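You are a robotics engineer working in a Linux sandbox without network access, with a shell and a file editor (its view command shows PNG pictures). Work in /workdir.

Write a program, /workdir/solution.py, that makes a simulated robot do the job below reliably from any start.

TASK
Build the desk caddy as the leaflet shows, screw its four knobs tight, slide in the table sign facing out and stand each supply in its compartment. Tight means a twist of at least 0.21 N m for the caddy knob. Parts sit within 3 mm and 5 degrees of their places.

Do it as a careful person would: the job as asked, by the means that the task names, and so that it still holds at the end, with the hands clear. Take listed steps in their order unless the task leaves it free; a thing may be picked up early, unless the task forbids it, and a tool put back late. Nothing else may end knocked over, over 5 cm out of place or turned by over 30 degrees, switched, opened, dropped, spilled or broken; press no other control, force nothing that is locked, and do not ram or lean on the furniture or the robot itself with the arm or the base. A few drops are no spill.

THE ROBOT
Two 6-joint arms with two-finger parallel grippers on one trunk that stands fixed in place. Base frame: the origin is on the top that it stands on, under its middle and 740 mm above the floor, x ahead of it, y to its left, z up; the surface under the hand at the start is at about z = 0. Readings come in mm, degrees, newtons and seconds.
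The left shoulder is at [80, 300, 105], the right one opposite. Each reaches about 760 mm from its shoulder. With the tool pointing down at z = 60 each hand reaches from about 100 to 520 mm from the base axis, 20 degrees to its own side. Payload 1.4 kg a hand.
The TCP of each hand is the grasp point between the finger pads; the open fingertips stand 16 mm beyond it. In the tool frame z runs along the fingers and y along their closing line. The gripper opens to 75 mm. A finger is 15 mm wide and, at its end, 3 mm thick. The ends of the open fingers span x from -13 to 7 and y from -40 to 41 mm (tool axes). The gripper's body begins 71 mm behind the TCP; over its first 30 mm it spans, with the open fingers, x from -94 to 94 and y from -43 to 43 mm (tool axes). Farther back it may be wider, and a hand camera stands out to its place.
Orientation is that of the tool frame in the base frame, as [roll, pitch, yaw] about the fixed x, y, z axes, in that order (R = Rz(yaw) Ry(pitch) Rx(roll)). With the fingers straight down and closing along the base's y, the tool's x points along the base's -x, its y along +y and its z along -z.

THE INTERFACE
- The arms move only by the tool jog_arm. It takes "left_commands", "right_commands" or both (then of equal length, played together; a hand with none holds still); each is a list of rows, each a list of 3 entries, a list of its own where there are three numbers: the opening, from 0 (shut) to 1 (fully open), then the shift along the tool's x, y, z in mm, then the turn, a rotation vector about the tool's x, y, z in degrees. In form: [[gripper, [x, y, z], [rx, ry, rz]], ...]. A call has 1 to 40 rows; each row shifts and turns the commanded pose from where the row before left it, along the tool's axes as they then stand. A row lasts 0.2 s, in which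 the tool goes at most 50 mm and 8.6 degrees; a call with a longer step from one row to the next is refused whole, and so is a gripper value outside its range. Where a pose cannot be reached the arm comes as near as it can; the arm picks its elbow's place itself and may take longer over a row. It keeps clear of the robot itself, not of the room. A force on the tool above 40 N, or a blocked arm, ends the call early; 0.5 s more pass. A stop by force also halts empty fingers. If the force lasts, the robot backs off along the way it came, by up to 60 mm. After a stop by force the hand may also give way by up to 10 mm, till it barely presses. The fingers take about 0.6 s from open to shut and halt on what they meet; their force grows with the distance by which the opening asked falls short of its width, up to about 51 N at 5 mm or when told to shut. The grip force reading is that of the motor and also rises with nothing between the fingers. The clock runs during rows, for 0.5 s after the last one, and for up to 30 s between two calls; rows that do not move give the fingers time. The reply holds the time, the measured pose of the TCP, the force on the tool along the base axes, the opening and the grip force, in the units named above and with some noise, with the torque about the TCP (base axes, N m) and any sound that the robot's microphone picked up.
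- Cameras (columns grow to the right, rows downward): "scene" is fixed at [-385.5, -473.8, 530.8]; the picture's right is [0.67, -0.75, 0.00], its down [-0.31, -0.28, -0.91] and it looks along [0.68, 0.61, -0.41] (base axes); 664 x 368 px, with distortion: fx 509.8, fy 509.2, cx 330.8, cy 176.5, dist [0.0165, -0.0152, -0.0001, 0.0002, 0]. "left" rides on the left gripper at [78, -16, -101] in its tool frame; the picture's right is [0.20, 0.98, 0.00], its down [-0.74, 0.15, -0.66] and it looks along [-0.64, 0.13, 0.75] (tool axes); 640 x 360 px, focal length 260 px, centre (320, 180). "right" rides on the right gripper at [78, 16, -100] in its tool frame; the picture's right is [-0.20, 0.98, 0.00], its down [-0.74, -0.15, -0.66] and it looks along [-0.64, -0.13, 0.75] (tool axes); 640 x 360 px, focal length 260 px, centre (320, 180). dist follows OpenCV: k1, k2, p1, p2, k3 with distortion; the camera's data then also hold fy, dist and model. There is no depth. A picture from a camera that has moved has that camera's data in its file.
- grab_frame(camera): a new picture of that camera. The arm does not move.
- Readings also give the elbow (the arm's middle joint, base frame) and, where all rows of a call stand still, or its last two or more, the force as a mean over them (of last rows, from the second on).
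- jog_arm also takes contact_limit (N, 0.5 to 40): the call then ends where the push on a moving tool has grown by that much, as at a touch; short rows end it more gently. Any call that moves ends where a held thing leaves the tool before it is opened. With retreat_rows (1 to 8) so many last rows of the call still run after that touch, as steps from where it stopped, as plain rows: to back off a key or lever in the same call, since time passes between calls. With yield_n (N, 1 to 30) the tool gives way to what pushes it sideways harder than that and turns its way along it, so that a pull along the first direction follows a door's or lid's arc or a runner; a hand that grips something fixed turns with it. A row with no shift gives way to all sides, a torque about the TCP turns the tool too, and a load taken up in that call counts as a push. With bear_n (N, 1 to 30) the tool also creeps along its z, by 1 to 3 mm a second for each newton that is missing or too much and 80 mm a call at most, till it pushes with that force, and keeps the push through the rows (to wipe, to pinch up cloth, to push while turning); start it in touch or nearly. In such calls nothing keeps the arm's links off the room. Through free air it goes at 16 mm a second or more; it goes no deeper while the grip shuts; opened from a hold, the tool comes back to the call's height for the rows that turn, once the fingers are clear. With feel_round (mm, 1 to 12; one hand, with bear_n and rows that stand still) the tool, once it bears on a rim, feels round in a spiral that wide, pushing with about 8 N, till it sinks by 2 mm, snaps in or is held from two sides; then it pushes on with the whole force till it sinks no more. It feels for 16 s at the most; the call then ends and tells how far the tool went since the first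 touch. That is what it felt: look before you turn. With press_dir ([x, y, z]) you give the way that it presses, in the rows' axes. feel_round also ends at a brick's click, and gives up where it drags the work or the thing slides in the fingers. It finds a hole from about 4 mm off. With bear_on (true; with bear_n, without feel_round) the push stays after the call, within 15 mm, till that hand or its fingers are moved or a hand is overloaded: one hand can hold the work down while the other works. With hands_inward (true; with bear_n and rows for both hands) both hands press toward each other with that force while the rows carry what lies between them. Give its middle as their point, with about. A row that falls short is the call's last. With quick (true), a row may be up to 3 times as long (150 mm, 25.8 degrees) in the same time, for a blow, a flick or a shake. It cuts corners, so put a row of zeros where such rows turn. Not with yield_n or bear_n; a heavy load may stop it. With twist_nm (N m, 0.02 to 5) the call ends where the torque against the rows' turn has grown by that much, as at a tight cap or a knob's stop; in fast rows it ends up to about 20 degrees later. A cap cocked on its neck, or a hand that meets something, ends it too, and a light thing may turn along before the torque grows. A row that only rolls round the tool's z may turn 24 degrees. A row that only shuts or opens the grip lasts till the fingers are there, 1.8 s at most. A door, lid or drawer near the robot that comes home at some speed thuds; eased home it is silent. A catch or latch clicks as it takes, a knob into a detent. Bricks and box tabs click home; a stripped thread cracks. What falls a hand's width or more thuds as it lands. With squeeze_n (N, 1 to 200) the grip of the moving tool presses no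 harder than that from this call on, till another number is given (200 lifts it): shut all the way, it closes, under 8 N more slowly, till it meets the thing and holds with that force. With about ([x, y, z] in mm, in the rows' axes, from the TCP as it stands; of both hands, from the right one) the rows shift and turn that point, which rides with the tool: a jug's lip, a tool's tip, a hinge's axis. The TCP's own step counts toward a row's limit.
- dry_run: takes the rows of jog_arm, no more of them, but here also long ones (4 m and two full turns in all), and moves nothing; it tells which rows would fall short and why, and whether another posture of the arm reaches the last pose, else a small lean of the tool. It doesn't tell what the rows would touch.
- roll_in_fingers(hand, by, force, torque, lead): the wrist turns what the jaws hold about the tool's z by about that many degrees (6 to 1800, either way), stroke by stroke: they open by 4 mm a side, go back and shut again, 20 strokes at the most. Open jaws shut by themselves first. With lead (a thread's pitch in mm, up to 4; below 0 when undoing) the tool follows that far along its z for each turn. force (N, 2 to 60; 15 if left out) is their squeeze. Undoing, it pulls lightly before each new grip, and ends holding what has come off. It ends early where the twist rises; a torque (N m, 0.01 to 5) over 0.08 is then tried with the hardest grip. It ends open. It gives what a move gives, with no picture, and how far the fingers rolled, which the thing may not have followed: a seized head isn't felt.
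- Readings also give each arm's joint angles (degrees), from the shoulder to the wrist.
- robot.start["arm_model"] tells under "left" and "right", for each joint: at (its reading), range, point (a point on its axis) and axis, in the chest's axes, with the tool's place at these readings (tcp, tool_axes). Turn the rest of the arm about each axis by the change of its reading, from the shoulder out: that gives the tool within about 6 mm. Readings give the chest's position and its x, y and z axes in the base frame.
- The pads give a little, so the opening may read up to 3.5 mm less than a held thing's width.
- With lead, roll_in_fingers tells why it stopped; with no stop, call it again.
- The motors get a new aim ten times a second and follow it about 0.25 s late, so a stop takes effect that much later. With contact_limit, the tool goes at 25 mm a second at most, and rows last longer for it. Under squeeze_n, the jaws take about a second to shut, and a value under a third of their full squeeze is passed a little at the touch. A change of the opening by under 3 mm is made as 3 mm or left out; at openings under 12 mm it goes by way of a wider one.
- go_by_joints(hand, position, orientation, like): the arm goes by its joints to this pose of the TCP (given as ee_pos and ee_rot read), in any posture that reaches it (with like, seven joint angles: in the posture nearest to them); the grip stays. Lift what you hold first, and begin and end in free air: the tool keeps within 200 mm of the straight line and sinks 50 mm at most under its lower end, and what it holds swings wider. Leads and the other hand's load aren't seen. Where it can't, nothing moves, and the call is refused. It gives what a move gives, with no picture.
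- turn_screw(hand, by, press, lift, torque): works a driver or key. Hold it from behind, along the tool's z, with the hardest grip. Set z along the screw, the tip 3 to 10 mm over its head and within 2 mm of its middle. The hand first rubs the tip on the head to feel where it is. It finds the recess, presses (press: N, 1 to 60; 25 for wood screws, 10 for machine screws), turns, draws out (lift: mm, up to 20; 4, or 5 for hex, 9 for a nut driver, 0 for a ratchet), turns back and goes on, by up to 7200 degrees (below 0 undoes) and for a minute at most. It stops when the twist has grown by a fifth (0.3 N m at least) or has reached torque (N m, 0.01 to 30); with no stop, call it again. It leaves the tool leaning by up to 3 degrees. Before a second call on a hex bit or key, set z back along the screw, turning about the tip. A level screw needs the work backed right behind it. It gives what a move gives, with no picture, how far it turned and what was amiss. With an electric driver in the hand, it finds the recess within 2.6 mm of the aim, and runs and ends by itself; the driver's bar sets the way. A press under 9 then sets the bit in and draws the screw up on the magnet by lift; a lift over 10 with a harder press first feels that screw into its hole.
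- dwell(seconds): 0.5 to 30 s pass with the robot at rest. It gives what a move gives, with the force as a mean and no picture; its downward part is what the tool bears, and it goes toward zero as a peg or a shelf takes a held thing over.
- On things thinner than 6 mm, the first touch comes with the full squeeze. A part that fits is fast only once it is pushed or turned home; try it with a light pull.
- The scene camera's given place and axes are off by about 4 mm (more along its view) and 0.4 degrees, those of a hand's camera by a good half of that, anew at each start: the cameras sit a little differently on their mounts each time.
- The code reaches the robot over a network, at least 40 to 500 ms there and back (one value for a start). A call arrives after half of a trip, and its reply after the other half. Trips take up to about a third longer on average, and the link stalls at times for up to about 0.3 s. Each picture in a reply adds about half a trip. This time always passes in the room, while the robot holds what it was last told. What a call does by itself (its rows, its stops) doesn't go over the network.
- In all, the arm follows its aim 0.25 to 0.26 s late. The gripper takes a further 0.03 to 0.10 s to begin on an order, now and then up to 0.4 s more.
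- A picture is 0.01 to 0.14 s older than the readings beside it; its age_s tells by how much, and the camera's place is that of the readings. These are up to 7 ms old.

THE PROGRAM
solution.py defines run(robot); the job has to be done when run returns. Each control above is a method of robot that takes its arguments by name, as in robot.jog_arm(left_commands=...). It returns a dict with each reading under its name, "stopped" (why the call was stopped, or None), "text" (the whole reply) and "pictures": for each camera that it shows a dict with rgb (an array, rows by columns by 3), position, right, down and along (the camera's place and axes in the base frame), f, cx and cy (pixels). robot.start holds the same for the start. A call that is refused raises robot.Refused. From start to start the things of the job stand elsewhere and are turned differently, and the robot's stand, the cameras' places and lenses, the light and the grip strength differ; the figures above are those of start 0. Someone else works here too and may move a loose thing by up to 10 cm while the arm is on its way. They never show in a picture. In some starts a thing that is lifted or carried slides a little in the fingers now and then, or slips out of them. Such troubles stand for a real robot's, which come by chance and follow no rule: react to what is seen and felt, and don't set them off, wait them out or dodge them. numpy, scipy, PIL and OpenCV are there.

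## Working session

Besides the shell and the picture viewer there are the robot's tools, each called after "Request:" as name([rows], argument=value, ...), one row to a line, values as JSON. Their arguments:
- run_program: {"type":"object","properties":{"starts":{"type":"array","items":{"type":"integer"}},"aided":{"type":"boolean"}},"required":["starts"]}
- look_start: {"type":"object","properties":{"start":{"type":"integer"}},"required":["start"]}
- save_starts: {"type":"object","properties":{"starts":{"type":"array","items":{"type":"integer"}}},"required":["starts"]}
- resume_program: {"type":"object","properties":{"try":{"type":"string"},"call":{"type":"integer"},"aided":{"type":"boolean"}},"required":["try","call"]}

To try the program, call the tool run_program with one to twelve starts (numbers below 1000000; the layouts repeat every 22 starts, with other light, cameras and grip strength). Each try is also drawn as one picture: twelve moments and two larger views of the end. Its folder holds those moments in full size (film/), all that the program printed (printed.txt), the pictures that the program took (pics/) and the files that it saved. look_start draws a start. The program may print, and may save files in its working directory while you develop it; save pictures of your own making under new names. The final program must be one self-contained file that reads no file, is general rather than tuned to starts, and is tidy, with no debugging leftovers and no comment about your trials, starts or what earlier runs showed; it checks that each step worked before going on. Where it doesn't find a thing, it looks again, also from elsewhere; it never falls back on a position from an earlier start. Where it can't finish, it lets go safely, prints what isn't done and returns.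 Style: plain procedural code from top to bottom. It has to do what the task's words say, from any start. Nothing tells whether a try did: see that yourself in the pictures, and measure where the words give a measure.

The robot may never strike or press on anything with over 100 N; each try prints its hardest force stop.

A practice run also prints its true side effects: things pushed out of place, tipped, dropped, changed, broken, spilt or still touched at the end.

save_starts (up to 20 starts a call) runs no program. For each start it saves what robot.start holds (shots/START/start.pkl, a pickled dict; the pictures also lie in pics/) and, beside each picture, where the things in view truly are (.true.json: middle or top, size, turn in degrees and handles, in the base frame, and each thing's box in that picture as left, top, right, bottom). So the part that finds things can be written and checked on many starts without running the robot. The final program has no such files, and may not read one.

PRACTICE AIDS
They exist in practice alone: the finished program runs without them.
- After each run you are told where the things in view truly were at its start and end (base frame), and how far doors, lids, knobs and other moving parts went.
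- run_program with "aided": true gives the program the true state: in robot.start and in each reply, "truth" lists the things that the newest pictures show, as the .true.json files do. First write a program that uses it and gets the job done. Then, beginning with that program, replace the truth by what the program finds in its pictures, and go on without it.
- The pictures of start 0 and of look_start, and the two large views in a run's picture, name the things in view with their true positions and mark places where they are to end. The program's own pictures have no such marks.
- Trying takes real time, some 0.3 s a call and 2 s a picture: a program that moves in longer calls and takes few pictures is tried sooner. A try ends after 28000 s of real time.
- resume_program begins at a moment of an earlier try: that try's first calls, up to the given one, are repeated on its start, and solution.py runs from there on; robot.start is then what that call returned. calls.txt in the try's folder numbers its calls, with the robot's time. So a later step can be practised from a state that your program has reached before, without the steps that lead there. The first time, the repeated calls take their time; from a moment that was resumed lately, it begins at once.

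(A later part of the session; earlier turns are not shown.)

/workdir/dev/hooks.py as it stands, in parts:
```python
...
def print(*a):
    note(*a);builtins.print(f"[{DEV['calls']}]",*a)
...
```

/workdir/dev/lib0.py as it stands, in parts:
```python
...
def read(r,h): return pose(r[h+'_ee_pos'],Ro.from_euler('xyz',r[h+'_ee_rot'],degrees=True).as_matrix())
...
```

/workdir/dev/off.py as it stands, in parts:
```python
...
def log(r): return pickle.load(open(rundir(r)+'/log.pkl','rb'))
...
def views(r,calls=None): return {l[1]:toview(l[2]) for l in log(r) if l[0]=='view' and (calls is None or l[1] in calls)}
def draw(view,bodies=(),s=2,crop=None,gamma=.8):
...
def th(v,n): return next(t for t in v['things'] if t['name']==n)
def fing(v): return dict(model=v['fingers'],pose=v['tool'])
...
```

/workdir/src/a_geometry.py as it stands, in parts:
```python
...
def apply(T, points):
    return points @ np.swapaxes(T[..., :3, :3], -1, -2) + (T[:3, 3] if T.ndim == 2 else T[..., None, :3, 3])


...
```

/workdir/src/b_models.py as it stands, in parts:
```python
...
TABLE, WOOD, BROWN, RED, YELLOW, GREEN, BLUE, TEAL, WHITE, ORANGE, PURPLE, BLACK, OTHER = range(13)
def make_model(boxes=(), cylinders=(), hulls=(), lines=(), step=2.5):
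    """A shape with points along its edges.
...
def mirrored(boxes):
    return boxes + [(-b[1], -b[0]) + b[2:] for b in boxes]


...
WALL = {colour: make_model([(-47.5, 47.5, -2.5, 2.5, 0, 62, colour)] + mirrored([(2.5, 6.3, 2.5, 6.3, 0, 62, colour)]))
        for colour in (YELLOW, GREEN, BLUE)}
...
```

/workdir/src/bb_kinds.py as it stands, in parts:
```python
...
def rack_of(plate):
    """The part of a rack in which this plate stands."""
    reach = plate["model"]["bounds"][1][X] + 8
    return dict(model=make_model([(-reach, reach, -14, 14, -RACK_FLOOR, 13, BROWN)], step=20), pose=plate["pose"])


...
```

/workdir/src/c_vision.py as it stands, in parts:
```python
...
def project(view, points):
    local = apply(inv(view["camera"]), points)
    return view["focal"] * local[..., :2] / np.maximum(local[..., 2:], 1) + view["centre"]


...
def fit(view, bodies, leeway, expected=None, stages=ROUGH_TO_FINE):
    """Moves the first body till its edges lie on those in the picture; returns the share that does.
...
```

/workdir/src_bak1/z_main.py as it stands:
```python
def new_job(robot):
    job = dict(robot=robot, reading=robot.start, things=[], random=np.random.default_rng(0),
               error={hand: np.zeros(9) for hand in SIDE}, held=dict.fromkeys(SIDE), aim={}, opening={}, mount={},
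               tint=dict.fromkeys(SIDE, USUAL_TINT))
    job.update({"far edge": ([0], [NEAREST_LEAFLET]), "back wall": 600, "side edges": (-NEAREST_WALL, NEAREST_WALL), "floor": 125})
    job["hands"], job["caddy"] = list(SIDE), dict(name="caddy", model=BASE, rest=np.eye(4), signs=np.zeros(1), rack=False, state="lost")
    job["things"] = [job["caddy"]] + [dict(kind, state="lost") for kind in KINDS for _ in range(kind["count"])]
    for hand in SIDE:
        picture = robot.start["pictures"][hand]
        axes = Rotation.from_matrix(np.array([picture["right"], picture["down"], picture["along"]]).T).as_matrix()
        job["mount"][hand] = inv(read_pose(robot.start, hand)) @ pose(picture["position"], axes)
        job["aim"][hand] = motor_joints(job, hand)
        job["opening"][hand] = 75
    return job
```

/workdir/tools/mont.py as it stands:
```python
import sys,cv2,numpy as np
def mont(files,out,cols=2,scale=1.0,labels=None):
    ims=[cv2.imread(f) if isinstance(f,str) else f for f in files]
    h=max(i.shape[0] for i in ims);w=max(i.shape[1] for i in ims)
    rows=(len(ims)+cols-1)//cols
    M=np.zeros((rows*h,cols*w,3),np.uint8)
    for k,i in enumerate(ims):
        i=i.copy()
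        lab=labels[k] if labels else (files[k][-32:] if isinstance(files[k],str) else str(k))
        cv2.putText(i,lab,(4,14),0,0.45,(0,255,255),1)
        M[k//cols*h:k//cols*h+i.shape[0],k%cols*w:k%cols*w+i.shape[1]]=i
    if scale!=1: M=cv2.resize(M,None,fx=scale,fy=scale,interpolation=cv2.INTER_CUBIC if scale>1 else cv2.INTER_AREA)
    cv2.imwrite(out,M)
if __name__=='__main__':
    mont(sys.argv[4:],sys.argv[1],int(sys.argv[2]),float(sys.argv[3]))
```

```bash
cd /workdir && cat src/i_skills.py src/z_main.py; cat dev/m1.py; cat tools/build.py
```

```text
# ---------------------------------------------------------------- taking and letting go

def see(job, view, thing, span=6):
    """Fits a standing thing to this view, looking wider if need be; a thing that is not there is lost."""
    if not (locate(job, view, thing, span) or locate(job, view, thing, 48)):
        thing["state"] = "lost"
        raise RuntimeError(f"the {thing['name']} is not where it was")


def see_held(job, view):
    thing = job["held"][view["hand"]]
    if not locate_in_hand(job, view, thing):
        raise RuntimeError(f"the {thing['name']} does not sit in the fingers as it should")


def reach_round(job, hand, thing, grasp, part):
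    """Brings the open fingers to this grasp, guided by the camera; gives up if the thing stands otherwise than planned."""
    planned, short, lags = thing["pose"], grasp @ pose([0, 0, -22]), []
    before = planned @ grasp @ pose([0, 0, -part["standoff"]])
    job["opening"][hand] = part["thickness"] + WAY_IN
    travel(job, hand, joints_to_reach(job, hand, before))
    for attempt in range(8):
        view = look(job, hand)
        see(job, view, thing, 6 if attempt else 28)
        if np.abs(offset(planned, thing["pose"])).max() > 10:
            move_straight(job, hand, before)
            return False
        miss, way_in = offset(thing["pose"] @ short, view["tool"]), (thing["pose"] @ grasp)[:3, Z]
        note("reach miss", miss)
        if (np.abs(miss) < np.array([1.8, 1.5, 4, 1.3, 1.3, 1.3]) * (1 + attempt / 8)).all():
            return not carry_on(job, hand, (22 - miss[Z]) * way_in)["stopped"]
        approach(job, hand, thing["pose"] @ short, lags, -12 * way_in)
    raise RuntimeError(f"the hand does not settle over the {thing['name']}")


def shut_on(job, hand, thickness, squeeze=200):
    """Shuts the fingers; tells whether they hold something of this thickness."""
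    width = set_opening(job, hand, 0, rest=6, squeeze_n=squeeze)
    note("width", width, thickness)
    return max(1.2, thickness - 4) < width < thickness + 2.5


def take(job, hand, thing, grasp):
    """Picks up a standing thing, unless the hand has it already; tells whether it stood as planned."""
    if job["held"][hand]:
        return True
    if not reach_round(job, hand, thing, grasp, thing):
        return False
    view = look(job, hand)
    locate(job, view, thing)
    note("at grasp", offset(thing["pose"] @ grasp, view["tool"]))
    if not shut_on(job, hand, thing["thickness"], thing["squeeze"]):
        set_opening(job, hand, thing["thickness"] + WAY_IN, rest=3)
        raise RuntimeError(f"the fingers missed the {thing['name']}")
    grip = flat_grip(grasp, inv(thing["pose"]) @ view["tool"])
    thing.update({"state": "held", "grip": grip, "flat grip": grip, "fits": []})
    job["held"][hand] = thing
    carry_on(job, hand, [0, 0, LIFT])
    see_held(job, look(job, hand))
    return True


def note_sag(job, hand):
    """Notes how far the free hand hangs under its aim."""
    job["sag"] = (true_pose(job, hand, job["aim"][hand]) - true_pose(job, hand))[Z, 3]


def open_up(job, hand, thickness):
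    """Takes the push off and opens the fingers a little."""
    carry_on(job, hand, [0, 0, (true_pose(job, hand) - true_pose(job, hand, job["aim"][hand]))[Z, 3] + job["sag"]])
    set_opening(job, hand, thickness + WAY_OUT, rest=3)


def let_go(job, hand):
    thing = job["held"][hand]
    open_up(job, hand, thing["thickness"])
    job["held"][hand], thing["state"] = None, "lost"
    carry_on(job, hand, [0, 0, 45], mm=12)


def set_down(job, hand, spot):
    """Stands the held thing on the table."""
    thing, lags = job["held"][hand], []
    travel(job, hand, joints_to_reach(job, hand, raised(spot, 40) @ inv(thing["grip"])))
    for _ in range(3):
        see_held(job, look(job, hand))
        approach(job, hand, raised(spot, 12) @ inv(thing["grip"]), lags, [0, 0, 10])
    note_sag(job, hand)
    carry_on(job, hand, [0, 0, -5 - (true_pose(job, hand) @ thing["grip"])[Z, 3]], mm=4)
    let_go(job, hand)
    thing.update(state="loose", pose=spot, rest=thing["rests"][0])
    see(job, look(job, hand), thing, 12)


def relay(job, hand, thing, grasp, spot):
    if take(job, hand, thing, grasp):
        set_down(job, hand, spot)


def slide_caddy(job, hand, part, grasp, goal):
    """Slides and turns the caddy on the table by one of its parts."""
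    caddy = job["caddy"]
    if not reach_round(job, hand, caddy, grasp, part):
        return
    note_sag(job, hand)
    shut_on(job, hand, part["thickness"])
    path, aim = slide_path(caddy["pose"], goal), true_pose(job, hand, job["aim"][hand])
    drive(job, hand, joints_to_reach(job, hand, path @ inv(caddy["pose"]) @ aim))
    caddy["pose"] = levelled(true_pose(job, hand) @ inv(grasp), np.eye(4))
    open_up(job, hand, part["thickness"])
    carry_on(job, hand, [0, 0, 50], mm=12)
    see(job, look(job, hand), caddy, 16)


# ---------------------------------------------------------------- putting things into the caddy

SEARCH = [(0, 0), (0, 0), (0, 0.8), (0, -0.8), (0.8, 0), (-0.8, 0), (0.8, 1.4), (-0.8, -1.4)]


def from_seat(job, hand, seat, q=None):
    """How far the held thing is from its seat in the caddy, along and about the seat's axes."""
    return offset(job["caddy"]["pose"] @ seat, true_pose(job, hand, q) @ job["held"][hand]["grip"])


def line_up(job, hand, place, lags):
    """Brings the held thing to this place over the caddy, guided by the camera."""
    thing, caddy = job["held"][hand], job["caddy"]
    for attempt in range(10):
        approach(job, hand, caddy["pose"] @ place @ inv(thing["grip"]), lags, [0, 0, 10])
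        view = look(job, hand)
        see(job, view, caddy)
        see_held(job, view)
        miss = from_seat(job, hand, place)
        note("line up miss", miss)
        if (np.abs(miss) < np.array([0.9, 0.8, 2.5, 0.9, 0.9, 0.7 if has_heading(thing) else 9]) * (1 + attempt / 6)).all():
            return note_sag(job, hand)
    raise RuntimeError(f"the {thing['name']} does not settle over its seat")


def lower_to(job, hand, seat, height):
    """Leads the held thing toward this height over its seat; tells how high it has come to rest."""
    if carry_on(job, hand, [0, 0, height - from_seat(job, hand, seat, job["aim"][hand])[Z] + job["sag"]], mm=4)["stopped"]:
        raise RuntimeError("the hand was stopped at the caddy")
    note("lower", height, from_seat(job, hand, seat), job["reading"][hand + "_wrist_force"])
    return from_seat(job, hand, seat)[Z]


def jiggle(job, hand, seat, size):
    """Shifts and turns the held thing a little each way, to free it from an edge."""
    frame, start = job["caddy"]["pose"] @ seat, true_pose(job, hand, job["aim"][hand])
    steps = size * np.array([(1, 0, 0), (0, 1, 0.4), (-1, 0, 0), (0, -1, -0.4), (0.7, 0.7, -0.4), (-0.7, -0.7, 0.4), (0.3, 0.3, 0), (0, 0, 0)])
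    drive(job, hand, joints_to_reach(job, hand, np.array([frame @ upright(x, y, 0, yaw) @ inv(frame) @ start for x, y, yaw in steps])))
    note("jiggle", from_seat(job, hand, seat))
    return from_seat(job, hand, seat)[Z]


def slide_down(job, hand, seat, start, end):
    """Leads the held thing down between two heights, freeing it where it catches; tells whether it got there."""
    for height in np.linspace(start, end, int((start - end) / 9) + 2)[1:]:
        reached, allowed = lower_to(job, hand, seat, height - 3 * (height == end)), height + (1.8 if height == end else 3.5)
        for size in (2.5, 5, 7):
            if reached > allowed:
                reached = jiggle(job, hand, seat, size)
        if reached > allowed:
            return False
    return True


def enter_level(job, hand, seat, lags, _):
    entry = job["held"][hand]["entry"]
    line_up(job, hand, raised(seat, entry + 3), lags)
    return lower_to(job, hand, seat, entry - 7) < entry - 3.5


def enter_by_corner(job, hand, seat, lags, end):
    """Dips one corner of a plate into its groove, pushes it home there and brings the other corner down."""
    plate = job["held"][hand]
    half, mouth = plate["model"]["bounds"][1][X], raised(seat, plate["entry"])

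    def place(x, y, z, slant, yaw):
        tilt = end * slant * np.degrees(np.arcsin(4 / half))
        return mouth @ pose([end * (half + x), y, z], spin(Z, yaw) @ spin(Y, tilt)) @ pose([-end * half, 0, 0])

    def lead(*keys):
        """Leads the plate through these places; tells the heights of its two corners over the mouth."""
        places = [place(*k) for a, b in zip(keys, keys[1:]) for k in np.linspace(a, b, int(np.abs(np.subtract(a, b)).max() / 1.5) + 3)[1:]]
        tools = job["caddy"]["pose"] @ np.array(places) @ inv(plate["grip"])
        drive(job, hand, joints_to_reach(job, hand, tools) + usual_lag(lags))
        corners = apply(inv(job["caddy"]["pose"] @ mouth) @ true_pose(job, hand) @ plate["grip"], np.outer([end, -end], [half, 0, 0]))
        note("corners", corners[0, X] * end - half, corners[:, Y], corners[:, Z], job["reading"][hand + "_wrist_force"])
        return corners[:, Z]

    over, dipped, level = (-1.6, 0, 3, 1, 0), (-1.6, 0, -5.5, 1, 0), (1.5, 0, -7, 0, 0)
    line_up(job, hand, place(*over), lags)
    if lead(over, dipped)[0] > -3 and lead(dipped, (-1.6, 5, -5.5, 1, 0), (-1.6, -5, -5.5, 1, 0), dipped)[0] > -3:
        return False
    if lead(dipped, (2, 0, -7, 1, 0), level).max() > -3:
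        lead(level, (1.5, 0, -7, 0, 3), (1.5, 0, -7, 0, -3), level)
    return lead(level, (0, 0, -9, 0, 0)).max() < -3.5


def insert(job, hand, seat):
    """Feels for the mouth of the seat and slides the held thing in."""
    thing, lags = job["held"][hand], []
    for attempt, (x, y) in enumerate(SEARCH):
        enter = enter_by_corner if thing["rack"] else enter_level
        if (enter(job, hand, seat @ upright(x, y), lags, (-1) ** attempt)
                and slide_down(job, hand, seat, thing["entry"] - 9, thing["release"])):
            return
        lower_to(job, hand, seat, thing["entry"] + 12)
    raise RuntimeError(f"the {thing['name']} does not go in")


def stroke_range(job, hand, knob_pose):
    """The turns, from the highest down, through which the hand can go round the knob."""
    turns = np.arange(150, -200, -7.0)
    tools = turned(knob_pose @ inv(job["held"][hand]["grip"]), turns)
    free = np.isfinite(strain(job, hand, np.stack([tools, raised(tools, 10)], 1), KNOBS[0]["thickness"] + WAY_OUT))
    stretches = ndimage.label(free)[0]
    return turns[stretches == stretches[np.abs(turns + 50).argmin()]][-30:]


def screw_in(job, hand, seat):
    """Sets the knob on its stud and turns it, stroke by stroke, till it is tight."""
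    knob, caddy = job["held"][hand], job["caddy"]
    line_up(job, hand, raised(seat, knob["entry"] + 4), [])
    lower_to(job, hand, seat, 2)
    turns, grasp = stroke_range(job, hand, caddy["pose"] @ seat), knob["grasps"][0]
    grasp = turned(grasp, yaw_of(inv(knob["grip"]) @ inv(grasp)))
    stroke, total = turns[turns < 0], 0
    while total < MOST_TURNS * 360:
        if turn_knob(job, hand, seat, grasp, stroke):
            return
        total += stroke[0] - stroke[-1]
        open_up(job, hand, knob["thickness"])
        job["held"][hand] = None
        drive(job, hand, joints_to_reach(job, hand, turned(caddy["pose"] @ raised(seat, 4) @ grasp, turns[::-2])), quick=True)
        lags = []
        for _ in range(4):
            see(job, look(job, hand), caddy, 12)
            goal = turned(caddy["pose"] @ seat @ grasp, turns[0])
            note("regrip miss", total, offset(goal, true_pose(job, hand)))
            if (np.abs(offset(goal, true_pose(job, hand))[:3]) < [1.5, 1.5, 2]).all():
                break
            approach(job, hand, goal, lags, [0, 0, 6])
        note_sag(job, hand)
        job["held"][hand], stroke = knob, turns
        if not shut_on(job, hand, knob["thickness"]):
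            raise RuntimeError("the knob is not on its stud")
    raise RuntimeError("the knob does not come tight")


MOST_TURNS, PRESS, TIGHT = 11, 20, 0.27


def turn_knob(job, hand, seat, grasp, stroke):
    """One clockwise stroke, pressing down so that the caddy stays put; tells whether the knob came tight."""
    def turn(angles, **options):
        reading = drive(job, hand, joints_to_reach(job, hand, pose(axis) @ pose(R=spin(Z, angles)) @ pose(-axis) @ aim), **options)
        note("turn", angles[-1], reading[hand + "_moment"], reading[hand + "_wrist_force"], reading[hand + "_gripper_width"], from_seat(job, hand, seat)[:3])
        return reading

    axis = apply(true_pose(job, hand, job["aim"][hand]), inv(grasp)[:3, 3])
    carry_on(job, hand, [0, 0, -PRESS], mm=7, rest=0)
    aim, begun = true_pose(job, hand, job["aim"][hand]), true_pose(job, hand)
    angles = stroke[1:] - stroke[0]
    if not turn(angles, twist_nm=0.12)["stopped"]:
        return False
    note("truth", truth("knob"), truth("base"))
    angles = angles[angles < wrap(yaw_of(true_pose(job, hand) @ inv(begun)) + 150) - 150]
    for angle in angles[:8]:
        turn(np.array([angle + 3, angle]))
        before = job["caddy"]["pose"]
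        see(job, look(job, hand), job["caddy"])
        note("truth", truth("knob"), truth("base"))
        if abs(yaw_of(job["caddy"]["pose"] @ inv(before))) > 2:
            return True
    return False


def is_seated(job, view, thing, seat):
    """Tells whether the view shows the thing down in this seat."""
    expected = job["caddy"]["pose"] @ seat
    bodies = [dict(thing, pose=expected)] + scene(job, view, dict(thing, pose=expected))[1:]
    share = fit(view, bodies, [1, 1, 4, 1, 1, 1], stages=ROUGH_TO_FINE[1:])
    miss = offset(expected, bodies[0]["pose"])
    note("seated", thing["name"], share, colour_share(view, bodies), miss)
    return share > 0.3 and colour_share(view, bodies) > 0.3 and np.abs(miss).max() < 3


def build(job, hand, thing, grasp, seat):
    """Takes a thing, puts it into its seat and checks that it is there."""
    caddy = job["caddy"]
    if not take(job, hand, thing, grasp):
        return
    travel(job, hand, joints_to_reach(job, hand, caddy["pose"] @ raised(seat, thing["entry"] + 20) @ inv(thing["grip"])))
    planned = caddy["pose"]
    view = look(job, hand)
    see(job, view, caddy, 16)
    see_held(job, view)
    if np.abs(offset(planned, caddy["pose"])).max() > 15:
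        return
    checkpoint(job, "over the seat " + thing["name"])
    (screw_in if thing["swing"] else insert)(job, hand, seat)
    let_go(job, hand)
    view = look(job, hand)
    see(job, view, caddy, 12)
    is_seated(job, view, thing, seat)
    thing.update(state="built", seat=seat)
    caddy["model"] = joined([(BASE, np.eye(4))] + [(t["model"], t["seat"]) for t in job["things"] if t["state"] == "built"])


# ---------------------------------------------------------------- the job

def new_job(robot):
    caddy = dict(name="caddy", model=BASE, rest=np.eye(4), signs=np.zeros(1), rack=False, state="lost")
    job = {"robot": robot, "reading": robot.start, "random": np.random.default_rng(0), "troubles": 0,
           "caddy": caddy, "things": [caddy] + [dict(kind, state="lost") for kind in KINDS for _ in range(kind["count"])],
           "racks": [], "far edge": ([0], [NEAREST_LEAFLET]), "back wall": 600, "side edges": (-NEAREST_WALL, NEAREST_WALL),
           "floor": OVER_EVERYTHING, "hands": list(SIDE), "at work": None, "held": dict.fromkeys(SIDE),
           "error": dict.fromkeys(SIDE, np.zeros(9)), "tint": dict.fromkeys(SIDE, USUAL_TINT),
           "opening": dict.fromkeys(SIDE, 75), "aim": {}, "mount": {}}
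    for hand in SIDE:
        picture = robot.start["pictures"][hand]
        axes = Rotation.from_matrix(np.array([picture["right"], picture["down"], picture["along"]]).T).as_matrix()
        job["mount"][hand] = inv(read_pose(robot.start, hand)) @ pose(picture["position"], axes)
        job["aim"][hand] = motor_joints(job, hand)
    return job


def recover(job):
    """After a mishap, lifts the hand clear and notes whether it still holds its thing."""
    hand = job["at work"]
    if hand:
        thing = job["held"][hand]
        if thing and job["reading"][hand + "_gripper_width"] < max(1.2, thing["thickness"] - 5):
            job["held"][hand], thing["state"] = None, "lost"
        start = true_pose(job, hand, job["aim"][hand])
        path = straight_path(job, hand, start, raised(start, np.clip(150 - start[Z, 3], 5, 70)), 10)
        drive(job, hand, path[np.minimum.accumulate(joint_room(path)) > 1])


def do_step(job, kinds):
    """Builds in all things of these kinds, trying again after mishaps; tells whether they are all in."""
    names, job["troubles"] = [kind["name"] for kind in kinds], 0
    for _ in range(40):
        left = [t for t in job["things"] if t["name"] in names and t["state"] != "built"]
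        if not left or job["troubles"] > 8:
            break
        checkpoint(job, "before " + left[0]["name"])
        try:
            for thing in [job["caddy"]] + left:
                if thing["state"] == "lost":
                    search(job, thing)
            action, plan = choose(job, left)
            action(job, *plan)
        except (RuntimeError, job["robot"].Refused) as trouble:
            print("Trouble:", trouble)
            job["troubles"] += 1
            recover(job)
    return not left


def finish_job(job):
    for hand in SIDE:
        park(job, hand)
    left = [t["name"] for t in job["things"][1:] if t["state"] != "built"]
    print("Not done: " + ", ".join(left) if left else "The caddy is built and filled.")


def run(robot):
    job = new_job(robot)
    try:
        survey(job)
        for kinds in STEPS:
            if not do_step(job, kinds):
                break
    except (RuntimeError, robot.Refused) as trouble:
        print("Trouble:", trouble)
    finish_job(job)
def relink(job):
    for t in job['things'][1:]:
        k=[k for k in KINDS if k['name']==t['name']][0]
        t.update({a:b for a,b in k.items() if a!='signs'})
    job['caddy']['model']=joined([(BASE,np.eye(4))]+[(t['model'],t['seat']) for t in job['things'] if t['state']=='built']) if any(t['state']=='built' for t in job['things']) else BASE
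def main(robot):
    job=new_job(Spy(robot)) if STATE is None else restore(robot)
    try:
        if STATE is None: survey(job)
        else: relink(job)
        for kinds in STEPS:
            if not do_step(job,kinds): break
    except (RuntimeError,robot.Refused) as trouble:
        print('Trouble:',trouble)
    finish_job(job)
import sys,glob,zlib,base64
# build.py [dev/exp.py [RUNDIR CALL]]  -> solution.py ; without arguments the clean final file
src=''.join(open(f).read() for f in sorted(glob.glob('/workdir/src/*.py')))
if len(sys.argv)>1:
    src+='\n'+open('/workdir/dev/hooks.py').read()
    if len(sys.argv)>2:
        d=glob.glob(f'/workdir/runs/{sys.argv[2]}*')[0]
        src+=f"\nSTATE_CALL={sys.argv[3]}\nSTATE='{base64.b64encode(zlib.compress(open(f'{d}/ck_{sys.argv[3]}.pkl','rb').read())).decode()}'\n"
    else: src+='\nSTATE=None\n'
    src+=open(sys.argv[1]).read()
    src+='''
def run(robot):
    try: main(robot)
    except Exception: traceback.print_exc(file=__import__('sys').stdout)
    finally: finish()
'''
else:
    import re
    src=re.sub(r'(?m)^ *(note|checkpoint)\(.*\n','',src).rstrip()+'\n'
compile(src,'solution.py','exec');open('/workdir/solution.py','w').write(src);print(len(src.splitlines()),'lines')
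```

```bash
cd /workdir && cat dev/hooks.py dev/off.py; cat dev/u3.py; cat dev/u6.py; cat tools/ev.sh tools/nt.sh; ls runs; ls runs/028_start15 | head -50
```

```text
# ---- dev hooks
import pickle,time,base64,zlib,traceback
np.set_printoptions(precision=2,suppress=True,linewidth=190)
LOG=[];DEV=dict(calls=0,t0=time.time(),t=0,ck=[])
import builtins
NOTES=open('notes.txt','w')
def note(*a):
    builtins.print(f"[{DEV['calls']} {DEV['t']:.0f}s]",*[round(float(x),2) if isinstance(x,(float,np.floating)) else x for x in a],file=NOTES,flush=True)
def print(*a):
    note(*a);builtins.print(f"[{DEV['calls']}]",*a)
def strip(job): return {k:v for k,v in job.items() if k not in('robot','views')}
def checkpoint(job,name):
    j=strip(job);j['reading']={k:v for k,v in j['reading'].items() if k!='pictures'}
    pickle.dump(j,open(f"ck_{DEV['calls']}.pkl",'wb'));note('CHECKPOINT',name)
class Spy:
    Refused=None
    def __init__(s,robot): s.r=robot;s.start=robot.start;s.Refused=robot.Refused
    def __getattr__(s,n):
        f=getattr(s.r,n)
        def g(**k):
            DEV['calls']+=1;r=f(**k);DEV['t']=r.get('t',DEV['t'])
            if r.get('truth') is not None: DEV['truth']=r['truth']
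            if r.get('stopped'): note('STOPPED',n,r['stopped'][:150])
            LOG.append(('call',DEV['calls'],n,k,{a:b for a,b in r.items() if a!='pictures'}))
            return r
        return g
_look=look
def look(job,hand):
    v=_look(job,hand)
    LOG.append(('view',DEV['calls'],dict(png=cv2.imencode('.png',v['rgb'].astype(np.uint8))[1],f=v['focal'],c=v['centre'],hand=hand,tint=job['tint'][hand],free=v['free'],joints=v['joints'],width=job['reading'][hand+'_gripper_width'],tool=v['tool'],camera=v['camera'],
        things=[{k:(x.copy() if isinstance(x,np.ndarray) else x) for k,x in t.items() if k!='model'} for t in job['things']])))
    return v
_drive=drive
def drive(job,hand,path,rest=1,**o):
    a=job['aim'][hand].copy();q0=motor_joints(job,hand);r=_drive(job,hand,path,rest,**o)
    LOG.append(('drive',DEV['calls'],hand,a,np.array(path),q0,motor_joints(job,hand),o,r['stopped']));return r
def truth(name): return [(t['centre'],t.get('yaw'),t.get('tilt')) for t in DEV.get('truth',[]) if name in t['name']]
def finish():
    pickle.dump(LOG,open('log.pkl','wb'));note('real time',time.time()-DEV['t0'])
def restore(robot):
    job=pickle.loads(zlib.decompress(base64.b64decode(STATE)));job['robot']=Spy(robot);job['views']=[];DEV['calls']=STATE_CALL;return job
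import glob,sys,pickle
sys.path.insert(0,'/workdir/tools')
from mont import mont
for f in sorted(glob.glob('/workdir/src/*.py')): exec(compile(open(f).read(),f,'exec'))
np.set_printoptions(precision=2,suppress=True,linewidth=190)
def note(*a): print(*[round(float(x),2) if isinstance(x,(float,np.floating)) else x for x in a])
def checkpoint(*a): pass
def rundir(r): return sorted(glob.glob(f'/workdir/runs/{r}*'))[0]
def log(r): return pickle.load(open(rundir(r)+'/log.pkl','rb'))
def ck(r,c): return pickle.load(open(rundir(r)+f'/ck_{c}.pkl','rb'))
def toview(d):
    rgb=cv2.imdecode(d['png'],1);v=dict(rgb=rgb,like=colour_maps(rgb,d.get('tint',USUAL_TINT)),focal=d['f'],centre=d['c'],camera=d['camera'],hand=d['hand'],joints=d['joints'],tool=d['tool'],fingers=finger_model(d['width']),things=d['things'],width=d['width'])
    v['free']=d['free'] if 'free' in d else open_view(dict(mount={d['hand']:inv(d['tool'])@d['camera']},held={d['hand']:None}),d['hand'],d['width']);return v
def views(r,calls=None): return {l[1]:toview(l[2]) for l in log(r) if l[0]=='view' and (calls is None or l[1] in calls)}
def draw(view,bodies=(),s=2,crop=None,gamma=.8):
    im=cv2.resize(np.clip(255*(view['rgb']/255)**gamma,0,255).astype(np.uint8)[...,::-1],None,fx=s,fy=s,interpolation=cv2.INTER_CUBIC)
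    for n,b in enumerate(bodies):
        E=visible_edges(view,[b]+[c for c in bodies if c is not b]) if len(b['model']['points']) else None
        for p,N in zip((project(view,apply(b['pose'],E['points']))+.5)*s-.5,E['normals']):
            t=np.array([N[1],-N[0]])*s*.4;cv2.line(im,tuple(np.round((p-t)*8).astype(int)),tuple(np.round((p+t)*8).astype(int)),(255,0,255),1,cv2.LINE_AA,3)
    im=im[::-1,::-1].copy()
    if crop: x,y,a,b=crop;im=im[max(0,int((y-b)*s)):int((y+b)*s),max(0,int((x-a)*s)):int((x+a)*s)].copy()
    return im
def classes(view):
    pal=np.array([[120,160,120],[120,190,230],[30,70,140],[0,0,255],[0,255,255],[0,255,0],[255,0,0],[200,200,0],[255,255,255],[0,140,255],[255,0,160],[60,60,60],[0,0,0]],float)
    M=view['like'].astype(float);return (pal[M.argmax(0)]*M.max(0)[...,None]).astype(np.uint8)[::-1,::-1].copy()
class Fake:
    def __init__(s,n): s.start=pickle.load(open(f'/workdir/shots/{n}/start.pkl','rb'))
def pfit(builder,p0,cases,rounds=4,prior=2.0,leeway=(3,3,3,2,2,2)):
    """cases: [view,pose,other bodies]; fits the builder's parameters and every pose"""
    from scipy.spatial import cKDTree
    p=np.array(p0,float);n=len(p)
    for it in range(rounds):
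        M=builder(*p);P=[builder(*(p+.1*e)) for e in np.eye(n)];H=np.eye(n)/prior**2;g=(np.array(p0)-p)/prior**2;res=[]
        for c in cases:
            v=c[0];b=dict(model=M,pose=c[1]);B=[b]+c[2];fit(v,B,leeway,stages=ROUGH_TO_FINE[(0 if it==0 else 3):]);c[1]=b['pose']
            E=visible_edges(v,B);px=project(v,apply(b['pose'],E['points']));sh,cl=match_by_contrast(v,px,E,2.5 if it<rounds-2 else 1.5)
            w=cl/(1+(sh/.7)**2);J=[]
            def allpts(m):
                eye=apply(inv(b['pose']),v['camera'][:3,3]);pts=[m['points']];ds=[m['directions']]
                for x,y,r,z0,z1,_ in m['cylinders']:
                    dx,dy=eye[:2]-(x,y)
                    if np.hypot(dx,dy)>1.2*r and z1-z0>=2:
                        hs=spaced(z0,z1,m['step'])[:,None]*[0,0,1]
                        for a in np.arctan2(dy,dx)+np.arccos(r/np.hypot(dx,dy))*np.array([1,-1]): pts.append([x+r*np.cos(a),y+r*np.sin(a),0]+hs);ds.append(np.tile([0,0,1.],(len(hs),1)))
                return np.vstack(pts),np.vstack(ds)
            A,D=allpts(M);d0=D[cKDTree(A).query(E['points'])[1]]
            for m in P:
                A2,D2=allpts(m);k=cKDTree(np.c_[A2,10*D2]).query(np.c_[E['points'],10*d0])[1];dl=A2[k]-E['points'];dl-=(dl*(d0+D2[k])/2).sum(1)[:,None]*(d0+D2[k])/2;dl[np.linalg.norm(dl,axis=1)>.3]=0
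                J.append(((project(v,apply(b['pose'],E['points']+dl))-px)*E['normals']).sum(1)/.1)
            for e in np.eye(6): J.append(((project(v,apply(nudge(b['pose'],.01*e),E['points']))-px)*E['normals']).sum(1)/.01)
            J=np.array(J).T;A_=J.T@(J*w[:,None])*4;A_[n:,n:]+=np.diag(1/np.square(leeway));b_=J.T@(w*sh)*4
            K=A_[:n,n:]@np.linalg.inv(A_[n:,n:]);H+=A_[:n,:n]-K@A_[n:,:n];g+=b_[:n]-K@b_[n:];res.append(np.sqrt((w*sh**2).sum()/w.sum()))
        p=p+np.linalg.solve(H,g);print(p,'sd',np.sqrt(np.diag(np.linalg.inv(H))),'rms',np.mean(res).round(2))
    return p
def th(v,n): return next(t for t in v['things'] if t['name']==n)
def fing(v): return dict(model=v['fingers'],pose=v['tool'])
import json
def old_survey(r):
    job=pickle.load(open(sorted(glob.glob(rundir(r)+'/ck_*.pkl'))[0],'rb'));V=[]
    for c,v in views(r).items():
        if v['width']<5 and v['joints'][3]<100 and v['hand'] in (job['hands'] if len(job['hands'])==2 else ['left']): v['call']=c;place_camera(job,v);V.append(v)
    job['tint']={}
    for h in {v['hand'] for v in V}: measure_tint(job,[v for v in V if v['hand']==h])
    return job,V
def true_things(n):
    out={}
    for f in glob.glob(f'/workdir/shots/{n}/**/*.true.json',recursive=True):
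        d=json.load(open(f))
        for t in (d if isinstance(d,list) else d['things']): out[t['name'],tuple(np.round(t['centre']))]=t
    return list(out.values())
def ortho(V,step=2.5):
    P=table_places(step);F=P.reshape(-1,3);acc=np.zeros(P.shape);W=np.zeros(P.shape[:2])
    for v in V:
        w=(sight_of(v['camera'],v['free'],F).reshape(P.shape[:2]))**3;acc+=w[...,None]*sample(v['rgb'],project(v,P));W+=w
    return (acc/(W[...,None]+1e-9))[::-1,::-1,::-1].astype(np.uint8).copy()
def run_truth(r):
    out={}
    for l in log(r):
        if l[0]=='call':
            for t in l[4].get('truth') or []: out[t['name'],tuple(np.round(t['centre']))]=t
    return list(out.values())
def report(job,tr):
    pairs=[]
    for t in job['things']:
        key=t['name'].split()[0].replace('caddy','base');c=[u for u in tr if key in u['name'] and (key!='glue' or t['name'] in u['name'])]
        if t['state']=='lost': print('  LOST',t['name'],[u['centre'] for u in c]);continue
        if not c: print('  ?',t['name'],t['pose'][:2,3]);continue
        pairs.append((t,min(c,key=lambda u:np.linalg.norm(t['pose'][:2,3]-u['centre'][:2]))))
    A=np.array([t['pose'][:3,3] for t,u in pairs]);B=np.array([u['centre'] for t,u in pairs])
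    x=least_squares(lambda x:(apply(upright(x[0],x[1],0,x[2]),A)-B)[:,:2].ravel(),[0,0,0.],loss='cauchy',f_scale=4).x;D=np.linalg.norm((apply(upright(x[0],x[1],0,x[2]),A)-B)[:,:2],axis=1);print('  frame',x,'median',np.median(D).round(1))
    for (t,u),d in zip(pairs,D):
        a=wrap(yaw_of(t['pose'])+x[2]-u['yaw'],360 if len(t['signs'])>1 else 180) if has_heading(t) else 0
        if d>10 or abs(a)>8: print('  OFF',t['name'],t['pose'][:2,3],u['centre'],round(d),round(a),t['signs'])
def relinked(job):
    for t in job['things'][1:]: t.update({a:b for a,b in [k for k in KINDS if k['name']==t['name']][0].items() if a!='signs'})
    return job
def last_ck(r,call):
    return relinked(ck(r,max(c for c in (int(f.split('_')[-1][:-4]) for f in glob.glob(rundir(r)+'/ck_*.pkl')) if c<=call)))
def gaps_by_term(job,hand,q,width):
    q=q[None];(c,r),(L,lr)=arm_balls(job,hand,q,width);out=[]
    for nm,C,R in (('hand',c,r),('link',L,lr)):
        for t in standing_things(job)+job['racks']:
            g=[gap_to_thing(t,C[:,i:i+1],R[i:i+1])[0] for i in range(len(R))];out.append((min(g),nm,int(np.argmin(g)),t.get('name','rack')))
        out+=[(gap_to_room(job,C,R)[0],nm,'room'),(gap_to_balls(C,R,MAST_BALLS[:,:3],MAST_BALLS[:,3])[0],nm,'mast')]
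        for k,(a,b) in enumerate(arm_balls(job,other(hand),PARKED,75)): out.append((gap_to_balls(C,R,a,b)[0],nm,'parked',k))
    out+=[(gap_to_balls(c,r,COLUMN_BALLS[:,:3],COLUMN_BALLS[:,3])[0],'column'),(gap_to_balls(c,r,L[:,:5],lr[:5])[0],'self')]
    return [(round(float(o[0]),1),)+o[1:] for o in sorted(out,key=lambda o:o[0])[:5]]
exec(open('/workdir/dev/off.py').read())
# u3.py RUN calls name : the held thing as it was thought to be at each view, cropped
r=sys.argv[1];calls=[int(c) for c in sys.argv[2].split(',')];V=views(r,calls);ims=[]
for c,v in V.items():
    t=[t for t in v['things'] if t['state']=='held'][0];t['model']=[k for k in KINDS if k['name']==t['name']][0]['model']
    p=project(v,apply(t['pose'],t['model']['points']));m=np.array([639,359])-(p.min(0)+p.max(0))/2;m=np.clip(m,[53,85],[640-53,360-85])
    print(c,offset(t['flat grip'],t['grip']),t['grip'][:3,3],t['grip'][1,:3])
    im=draw(v,[t,fing(v)],s=4,crop=(m[0],m[1],53,85));im=cv2.resize(im,(424,680));cv2.putText(im,str(c),(5,20),0,.7,(0,255,255),2);ims.append(im)
cv2.imwrite('/workdir/v/u3.png',np.hstack(ims))
exec(open('/workdir/dev/off.py').read())
for r in sys.argv[1:]:
    L=log(r);prev={};v=None
    for l in L:
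        if l[0]=='view': v=l[2]
        if l[0]=='call' and l[2]=='jog_arm':
            k,R=l[3],l[4];h='left' if 'left_commands' in k else 'right'
            if 'squeeze_n' in k and h in prev:
                red=[t for t in v['things'] if t['name']=='red wall'][0]
                if red['state']=='loose' and np.linalg.norm((red['pose']-v['tool'])[:3,3])<60:
                    G=inv(red['pose'])@v['tool'];s=-np.sign(G[1,1]);d=offset(read_pose(prev[h],h),read_pose(R,h))
                    print(r,l[1],h,'w',R[h+'_gripper_width'],'pocket side',s,'tcp x(tool dir)',(G[0,3]*np.sign(G[0,0])).round(1),'z',G[2,3].round(1),'tilt',np.degrees(np.arcsin(G[2,0])).round(0),'twist*s',(d[5]*s).round(1),'shift*s',(d[1]*s).round(1))
            prev[h]=R
#!/bin/bash
# ev.sh RUNDIR [pattern] : main events
grep -E "${2:-Trouble|choice|STOPPED|seated|width|Traceback|Error}" /workdir/runs/$1/notes.txt | sed -E 's/  +/ /g; s/\[ /[/g; s/ \]/]/g' | cut -c1-${3:-130}
#!/bin/bash
# nt.sh RUNDIR FROM TO [exclude pattern] : notes between two calls
awk -v a=$2 -v b=$3 '{c=substr($1,2)+0; if(c>=a&&c<=b) print}' /workdir/runs/$1/notes.txt | grep -v -E "${4:-^$}" | sed -E 's/  +/ /g; s/\[ /[/g; s/ \]/]/g' | cut -c1-${5:-150}
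002_start1
004_start0
005_start0
006_start0
007_start0
008_start1
009_start13
009_start5
009_start6
010_start0
011_start0
012_start0
013_start0
014_start0
015_start0
016_start0
017_start0
018_start0
019_start0
020_start0
021_start0
022_start0
023_start0
024_start0
025_start1
025_start17
025_start18
025_start3
025_start8
025_start9
026_start0
027_start0
027_start1
027_start13
028_start0
028_start1
028_start10
028_start13
028_start15
028_start3
calls.txt
ck_109.pkl
ck_113.pkl
ck_124.pkl
ck_146.pkl
ck_160.pkl
ck_181.pkl
ck_185.pkl
ck_196.pkl
ck_215.pkl
ck_226.pkl
ck_246.pkl
ck_257.pkl
ck_274.pkl
ck_287.pkl
ck_311.pkl
ck_322.pkl
ck_346.pkl
ck_360.pkl
ck_371.pkl
ck_384.pkl
ck_388.pkl
ck_399.pkl
ck_413.pkl
ck_426.pkl
ck_435.pkl
ck_452.pkl
ck_464.pkl
ck_470.pkl
ck_484.pkl
ck_559.pkl
ck_561.pkl
film
film.png
log.pkl
notes.txt
pics
printed.txt
solution.py
```

```bash
cd /workdir && cat > dev/v1.py <<'E'
exec(open('/workdir/dev/off.py').read())
ims=[]
for r,cs in (('028_start15',None),('028_start1',None),('028_start0',None)):
    L=log(r)
    sel=[l[1] for l in L if l[0]=='view' and any(t['name']=='red wall' and t['state']=='held' for t in l[2]['things'])]
    near=[l[1] for l in L if l[0]=='view' and any(t['name']=='red wall' and t['state']=='loose' and np.linalg.norm((t['pose']-l[2]['tool'])[:3,3])<130 for t in l[2]['things'])]
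    print(r,'held',sel,'near',near)
E
python3 dev/v1.py
```

```text
028_start15 held [482, 484, 486, 488, 490, 495, 500, 502, 509, 511, 516, 523, 525, 527, 529, 531, 536, 538, 540, 547, 549, 551, 553, 555, 561, 563, 565, 567, 569, 574, 579, 581, 583, 591, 593, 598, 600, 602, 609, 611, 613, 615, 617, 622, 624, 626, 633, 635, 637] near [248, 250, 252, 255, 315, 317, 320, 349, 351, 353, 355, 357, 362, 364, 366, 368, 373, 375, 377, 379, 381, 387, 390, 392, 394, 396, 428, 430, 432, 437, 439, 441, 443, 445, 447, 449, 455, 457, 459, 461, 467, 469, 473, 475, 477, 479]
028_start1 held [315, 317, 319, 321, 323, 325, 332, 339, 344, 346, 353, 355, 357, 362, 364, 374, 376, 378, 383, 385, 393, 395, 397, 402, 409, 414, 416, 424, 426, 428, 430, 432, 434, 436, 438, 440, 442, 445, 447, 449, 451, 456, 458, 463, 465, 467, 469, 471, 473, 475, 477, 479, 481, 484, 486, 488, 490, 492, 494, 499, 501, 503, 508, 510, 512, 514, 519, 521, 523, 525, 527, 532, 534, 536, 538, 543, 548, 550, 552, 557, 559, 561, 563, 569, 571, 573, 575, 577, 579, 581, 583, 585, 587, 589, 592, 594, 596, 598, 600, 602, 604, 609, 611, 613, 618, 620, 622, 624, 629, 631, 633, 635, 640, 642, 644, 646, 648, 653, 655, 657, 659, 661, 666, 668, 670, 672, 674, 676, 678, 683, 685, 687, 689, 691, 697, 699, 701, 703, 708, 710, 712, 717, 722, 727, 729, 731, 733, 735, 737, 739, 744, 746, 748, 750, 752, 754, 756, 758, 760, 765, 767, 769, 771, 773, 778, 780, 782, 784, 786, 792, 794, 796, 798, 800, 805, 807, 809, 811, 816, 818, 820, 822, 827, 829, 831, 833, 838, 840, 842, 844, 846, 848, 850, 852, 854, 859, 861, 863, 865, 867, 872, 874, 879, 881, 883] near [249, 251, 253, 255, 257, 260, 293, 295, 297, 299, 304, 306, 308, 310, 312]
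028_start0 held [463, 465, 467, 469, 471, 473, 478, 480, 487, 492, 494, 496] near [150, 282, 284, 286, 289, 345, 347, 349, 351, 356, 358, 360, 362, 367, 369, 371, 373, 378, 380, 382, 387, 389, 391, 393, 396, 419, 421, 423, 425, 443, 445, 447, 449, 454, 456, 458, 460]
```

```bash
cd /workdir && cat > dev/v2.py <<'E'
exec(open('/workdir/dev/off.py').read())
ims=[]
for r,cs in (('028_start15',[473,484]),('028_start1',[304,317]),('028_start0',[454,465])):
    V=views(r,cs)
    for c,v in V.items():
        t=th(v,'red wall');t['model']=WALL[RED]
        p=project(v,apply(t['pose'],t['model']['points']));m=np.array([639,359])-(p.min(0)+p.max(0))/2;m=np.clip(m,[60,100],[640-60,360-100])
        im=draw(v,[],s=4,crop=(m[0],m[1],60,100),gamma=.6);im=cv2.resize(im,(480,800));cv2.putText(im,r[4:]+' '+str(c),(5,20),0,.7,(0,255,255),2);ims.append(im)
cv2.imwrite('/workdir/v/v2.png',np.vstack([np.hstack(ims[0::2]),np.hstack(ims[1::2])]))
E
python3 dev/v2.py
```

```text
(no output)
```

View /workdir/v/v2.png

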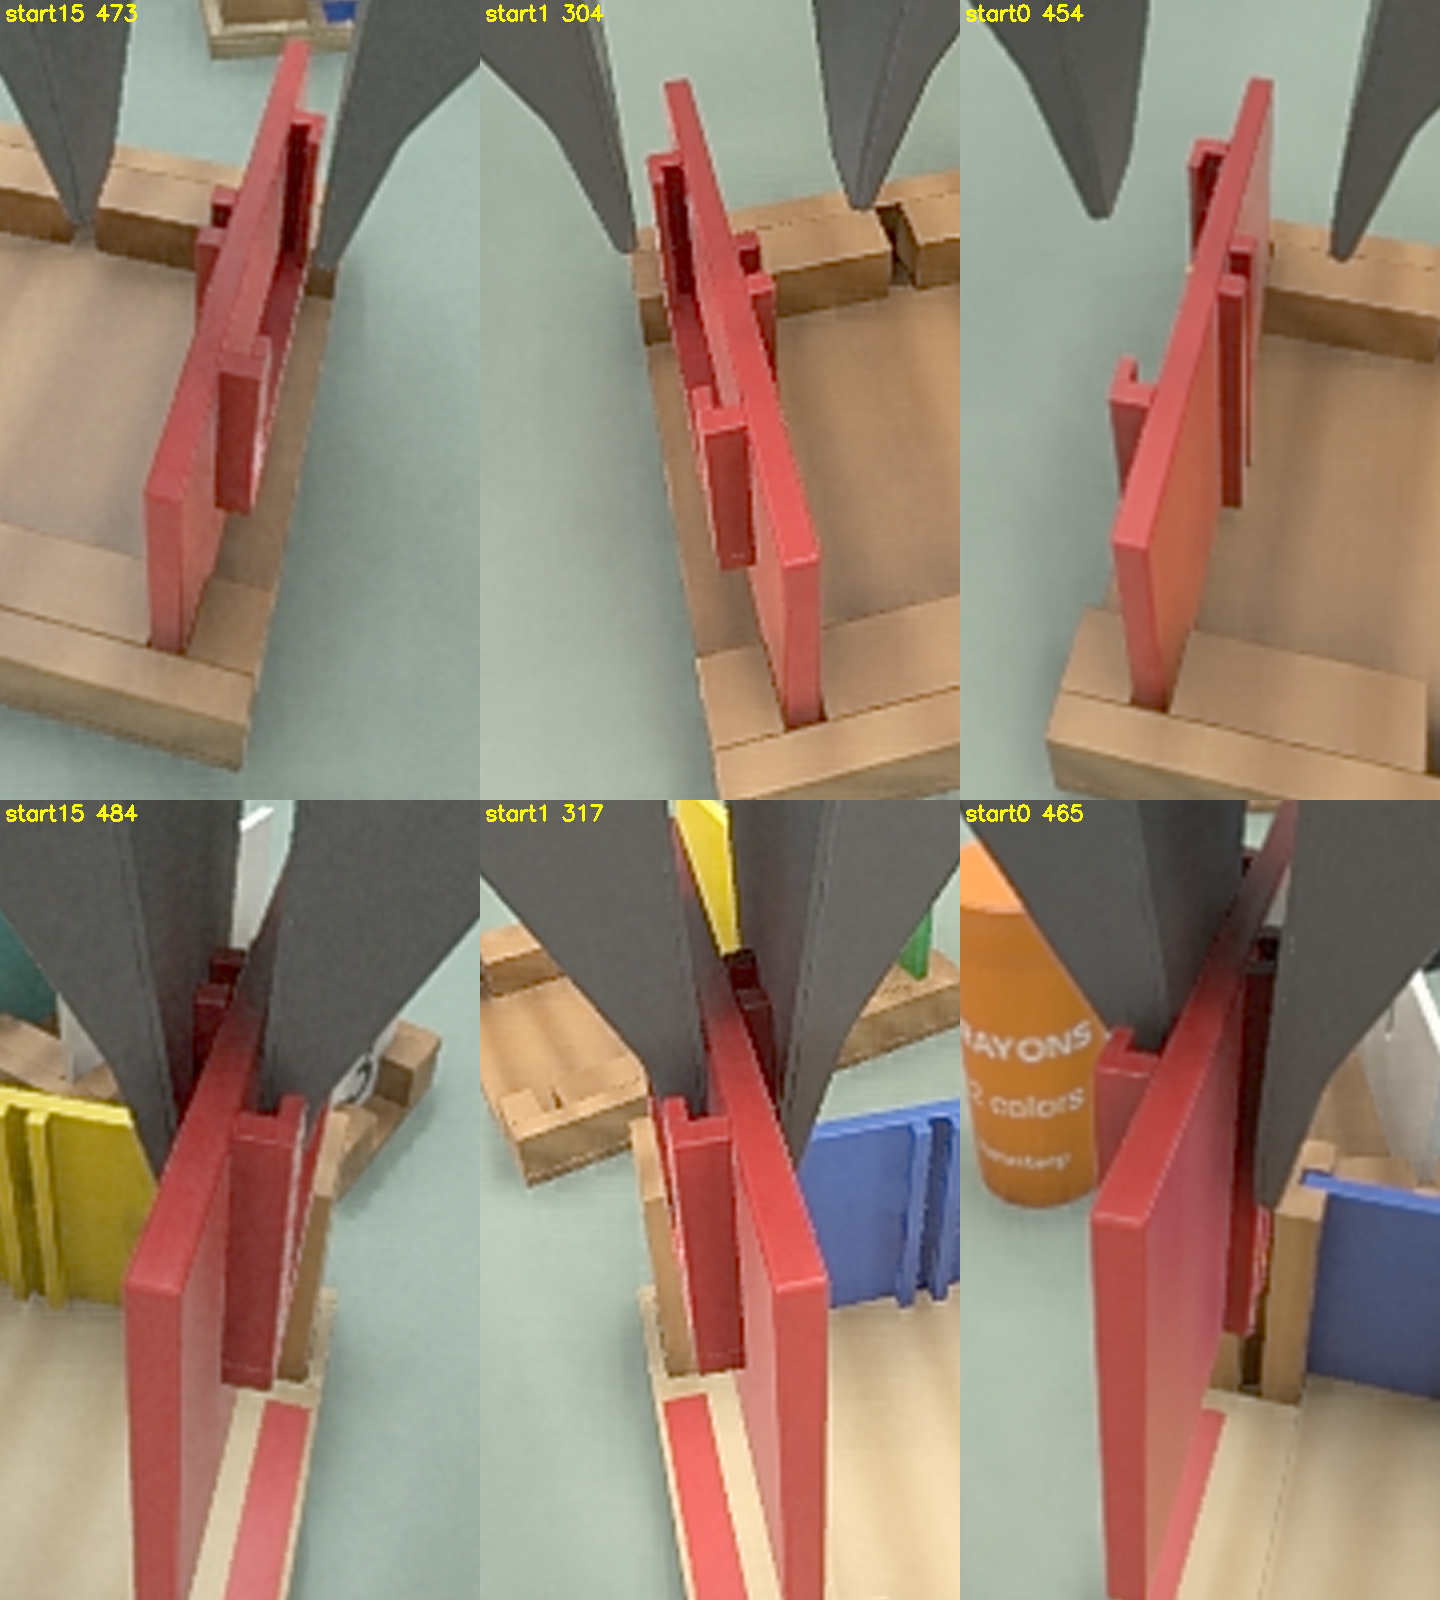

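```bash
cd /workdir && cat > dev/v3.py <<'E'
exec(open('/workdir/dev/off.py').read())
def red(z0,zl,xo,xi,xl,yo,yi,zt,rb=6.3,ry=6.3):
    return make_model([(-47.5, 47.5, -2.5, 2.5, 0, 62, RED), (-xo, xo, -yo, -2.5, z0, zl, RED)] + mirrored(
    [(2.5, rb, 2.5, ry, 0, 62, RED), (xi, xo, -yo, -2.5, zl, zt, RED), (xl, xi, -yo, -yi, zl, zt, RED)]))
cases=[]
for r,cs in (('028_start15',[248,252,315,349,353,364,375,428,439,455,473,479]),('028_start1',[249,255,293,297,304,312]),('028_start0',[150,282,345,349,360,371,419,443,454,460])):
    for c,v in views(r,cs).items():
        t=th(v,'red wall');t['model']=WALL[RED]
        cases.append([v,t['pose'],[fing(v),rack_of(t)],r,c])
for z0 in (8,14,18,20,22,24,26,30):
    M=red(z0,z0+3,27.8,24.8,20.5,9,6.7,62);S=[]
    for v,T,B,r,c in cases:
        b=dict(model=M,pose=T);S.append(fit(v,[b]+B,[3,3,2,1,1,3]))
    print(z0,np.mean(S).round(3),np.array(S))
E
python3 dev/v3.py
```

```text
8 0.873 [0.87 0.78 0.92 0.87 0.92 0.86 0.85 0.77 0.7  0.86 0.87 0.79 0.91 0.93 0.87 0.92 0.91 0.88 0.83 0.89 0.93 0.9  0.89 0.91 0.85 0.9  0.98 0.88]
14 0.861 [0.87 0.78 0.92 0.84 0.82 0.78 0.78 0.77 0.73 0.87 0.86 0.72 0.91 0.93 0.89 0.91 0.9  0.88 0.83 0.89 0.94 0.9  0.91 0.91 0.84 0.91 0.97 0.88]
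18 0.861 [0.87 0.78 0.92 0.77 0.82 0.78 0.76 0.79 0.78 0.81 0.9  0.75 0.91 0.93 0.87 0.88 0.88 0.91 0.83 0.89 0.93 0.9  0.9  0.92 0.85 0.92 0.98 0.88]
20 0.874 [0.87 0.78 0.92 0.81 0.82 0.83 0.82 0.82 0.77 0.85 0.97 0.77 0.91 0.93 0.95 0.89 0.87 0.93 0.83 0.89 0.92 0.89 0.9  0.92 0.86 0.91 0.98 0.88]
22 0.865 [0.86 0.78 0.92 0.81 0.8  0.82 0.79 0.77 0.78 0.82 0.97 0.82 0.91 0.92 0.9  0.87 0.88 0.89 0.81 0.89 0.94 0.89 0.9  0.91 0.86 0.89 0.97 0.88]
24 0.865 [0.87 0.78 0.92 0.8  0.83 0.81 0.77 0.74 0.79 0.84 0.96 0.84 0.91 0.93 0.85 0.87 0.88 0.92 0.83 0.89 0.92 0.9  0.91 0.91 0.84 0.89 0.97 0.88]
26 0.864 [0.87 0.78 0.92 0.81 0.83 0.81 0.73 0.74 0.81 0.89 0.95 0.84 0.91 0.93 0.79 0.86 0.88 0.92 0.83 0.89 0.9  0.9  0.91 0.9  0.85 0.89 0.98 0.89]
30 0.858 [0.86 0.78 0.92 0.79 0.86 0.79 0.75 0.71 0.62 0.91 0.93 0.84 0.91 0.92 0.93 0.87 0.92 0.92 0.83 0.89 0.86 0.85 0.87 0.86 0.86 0.88 0.99 0.88]
```

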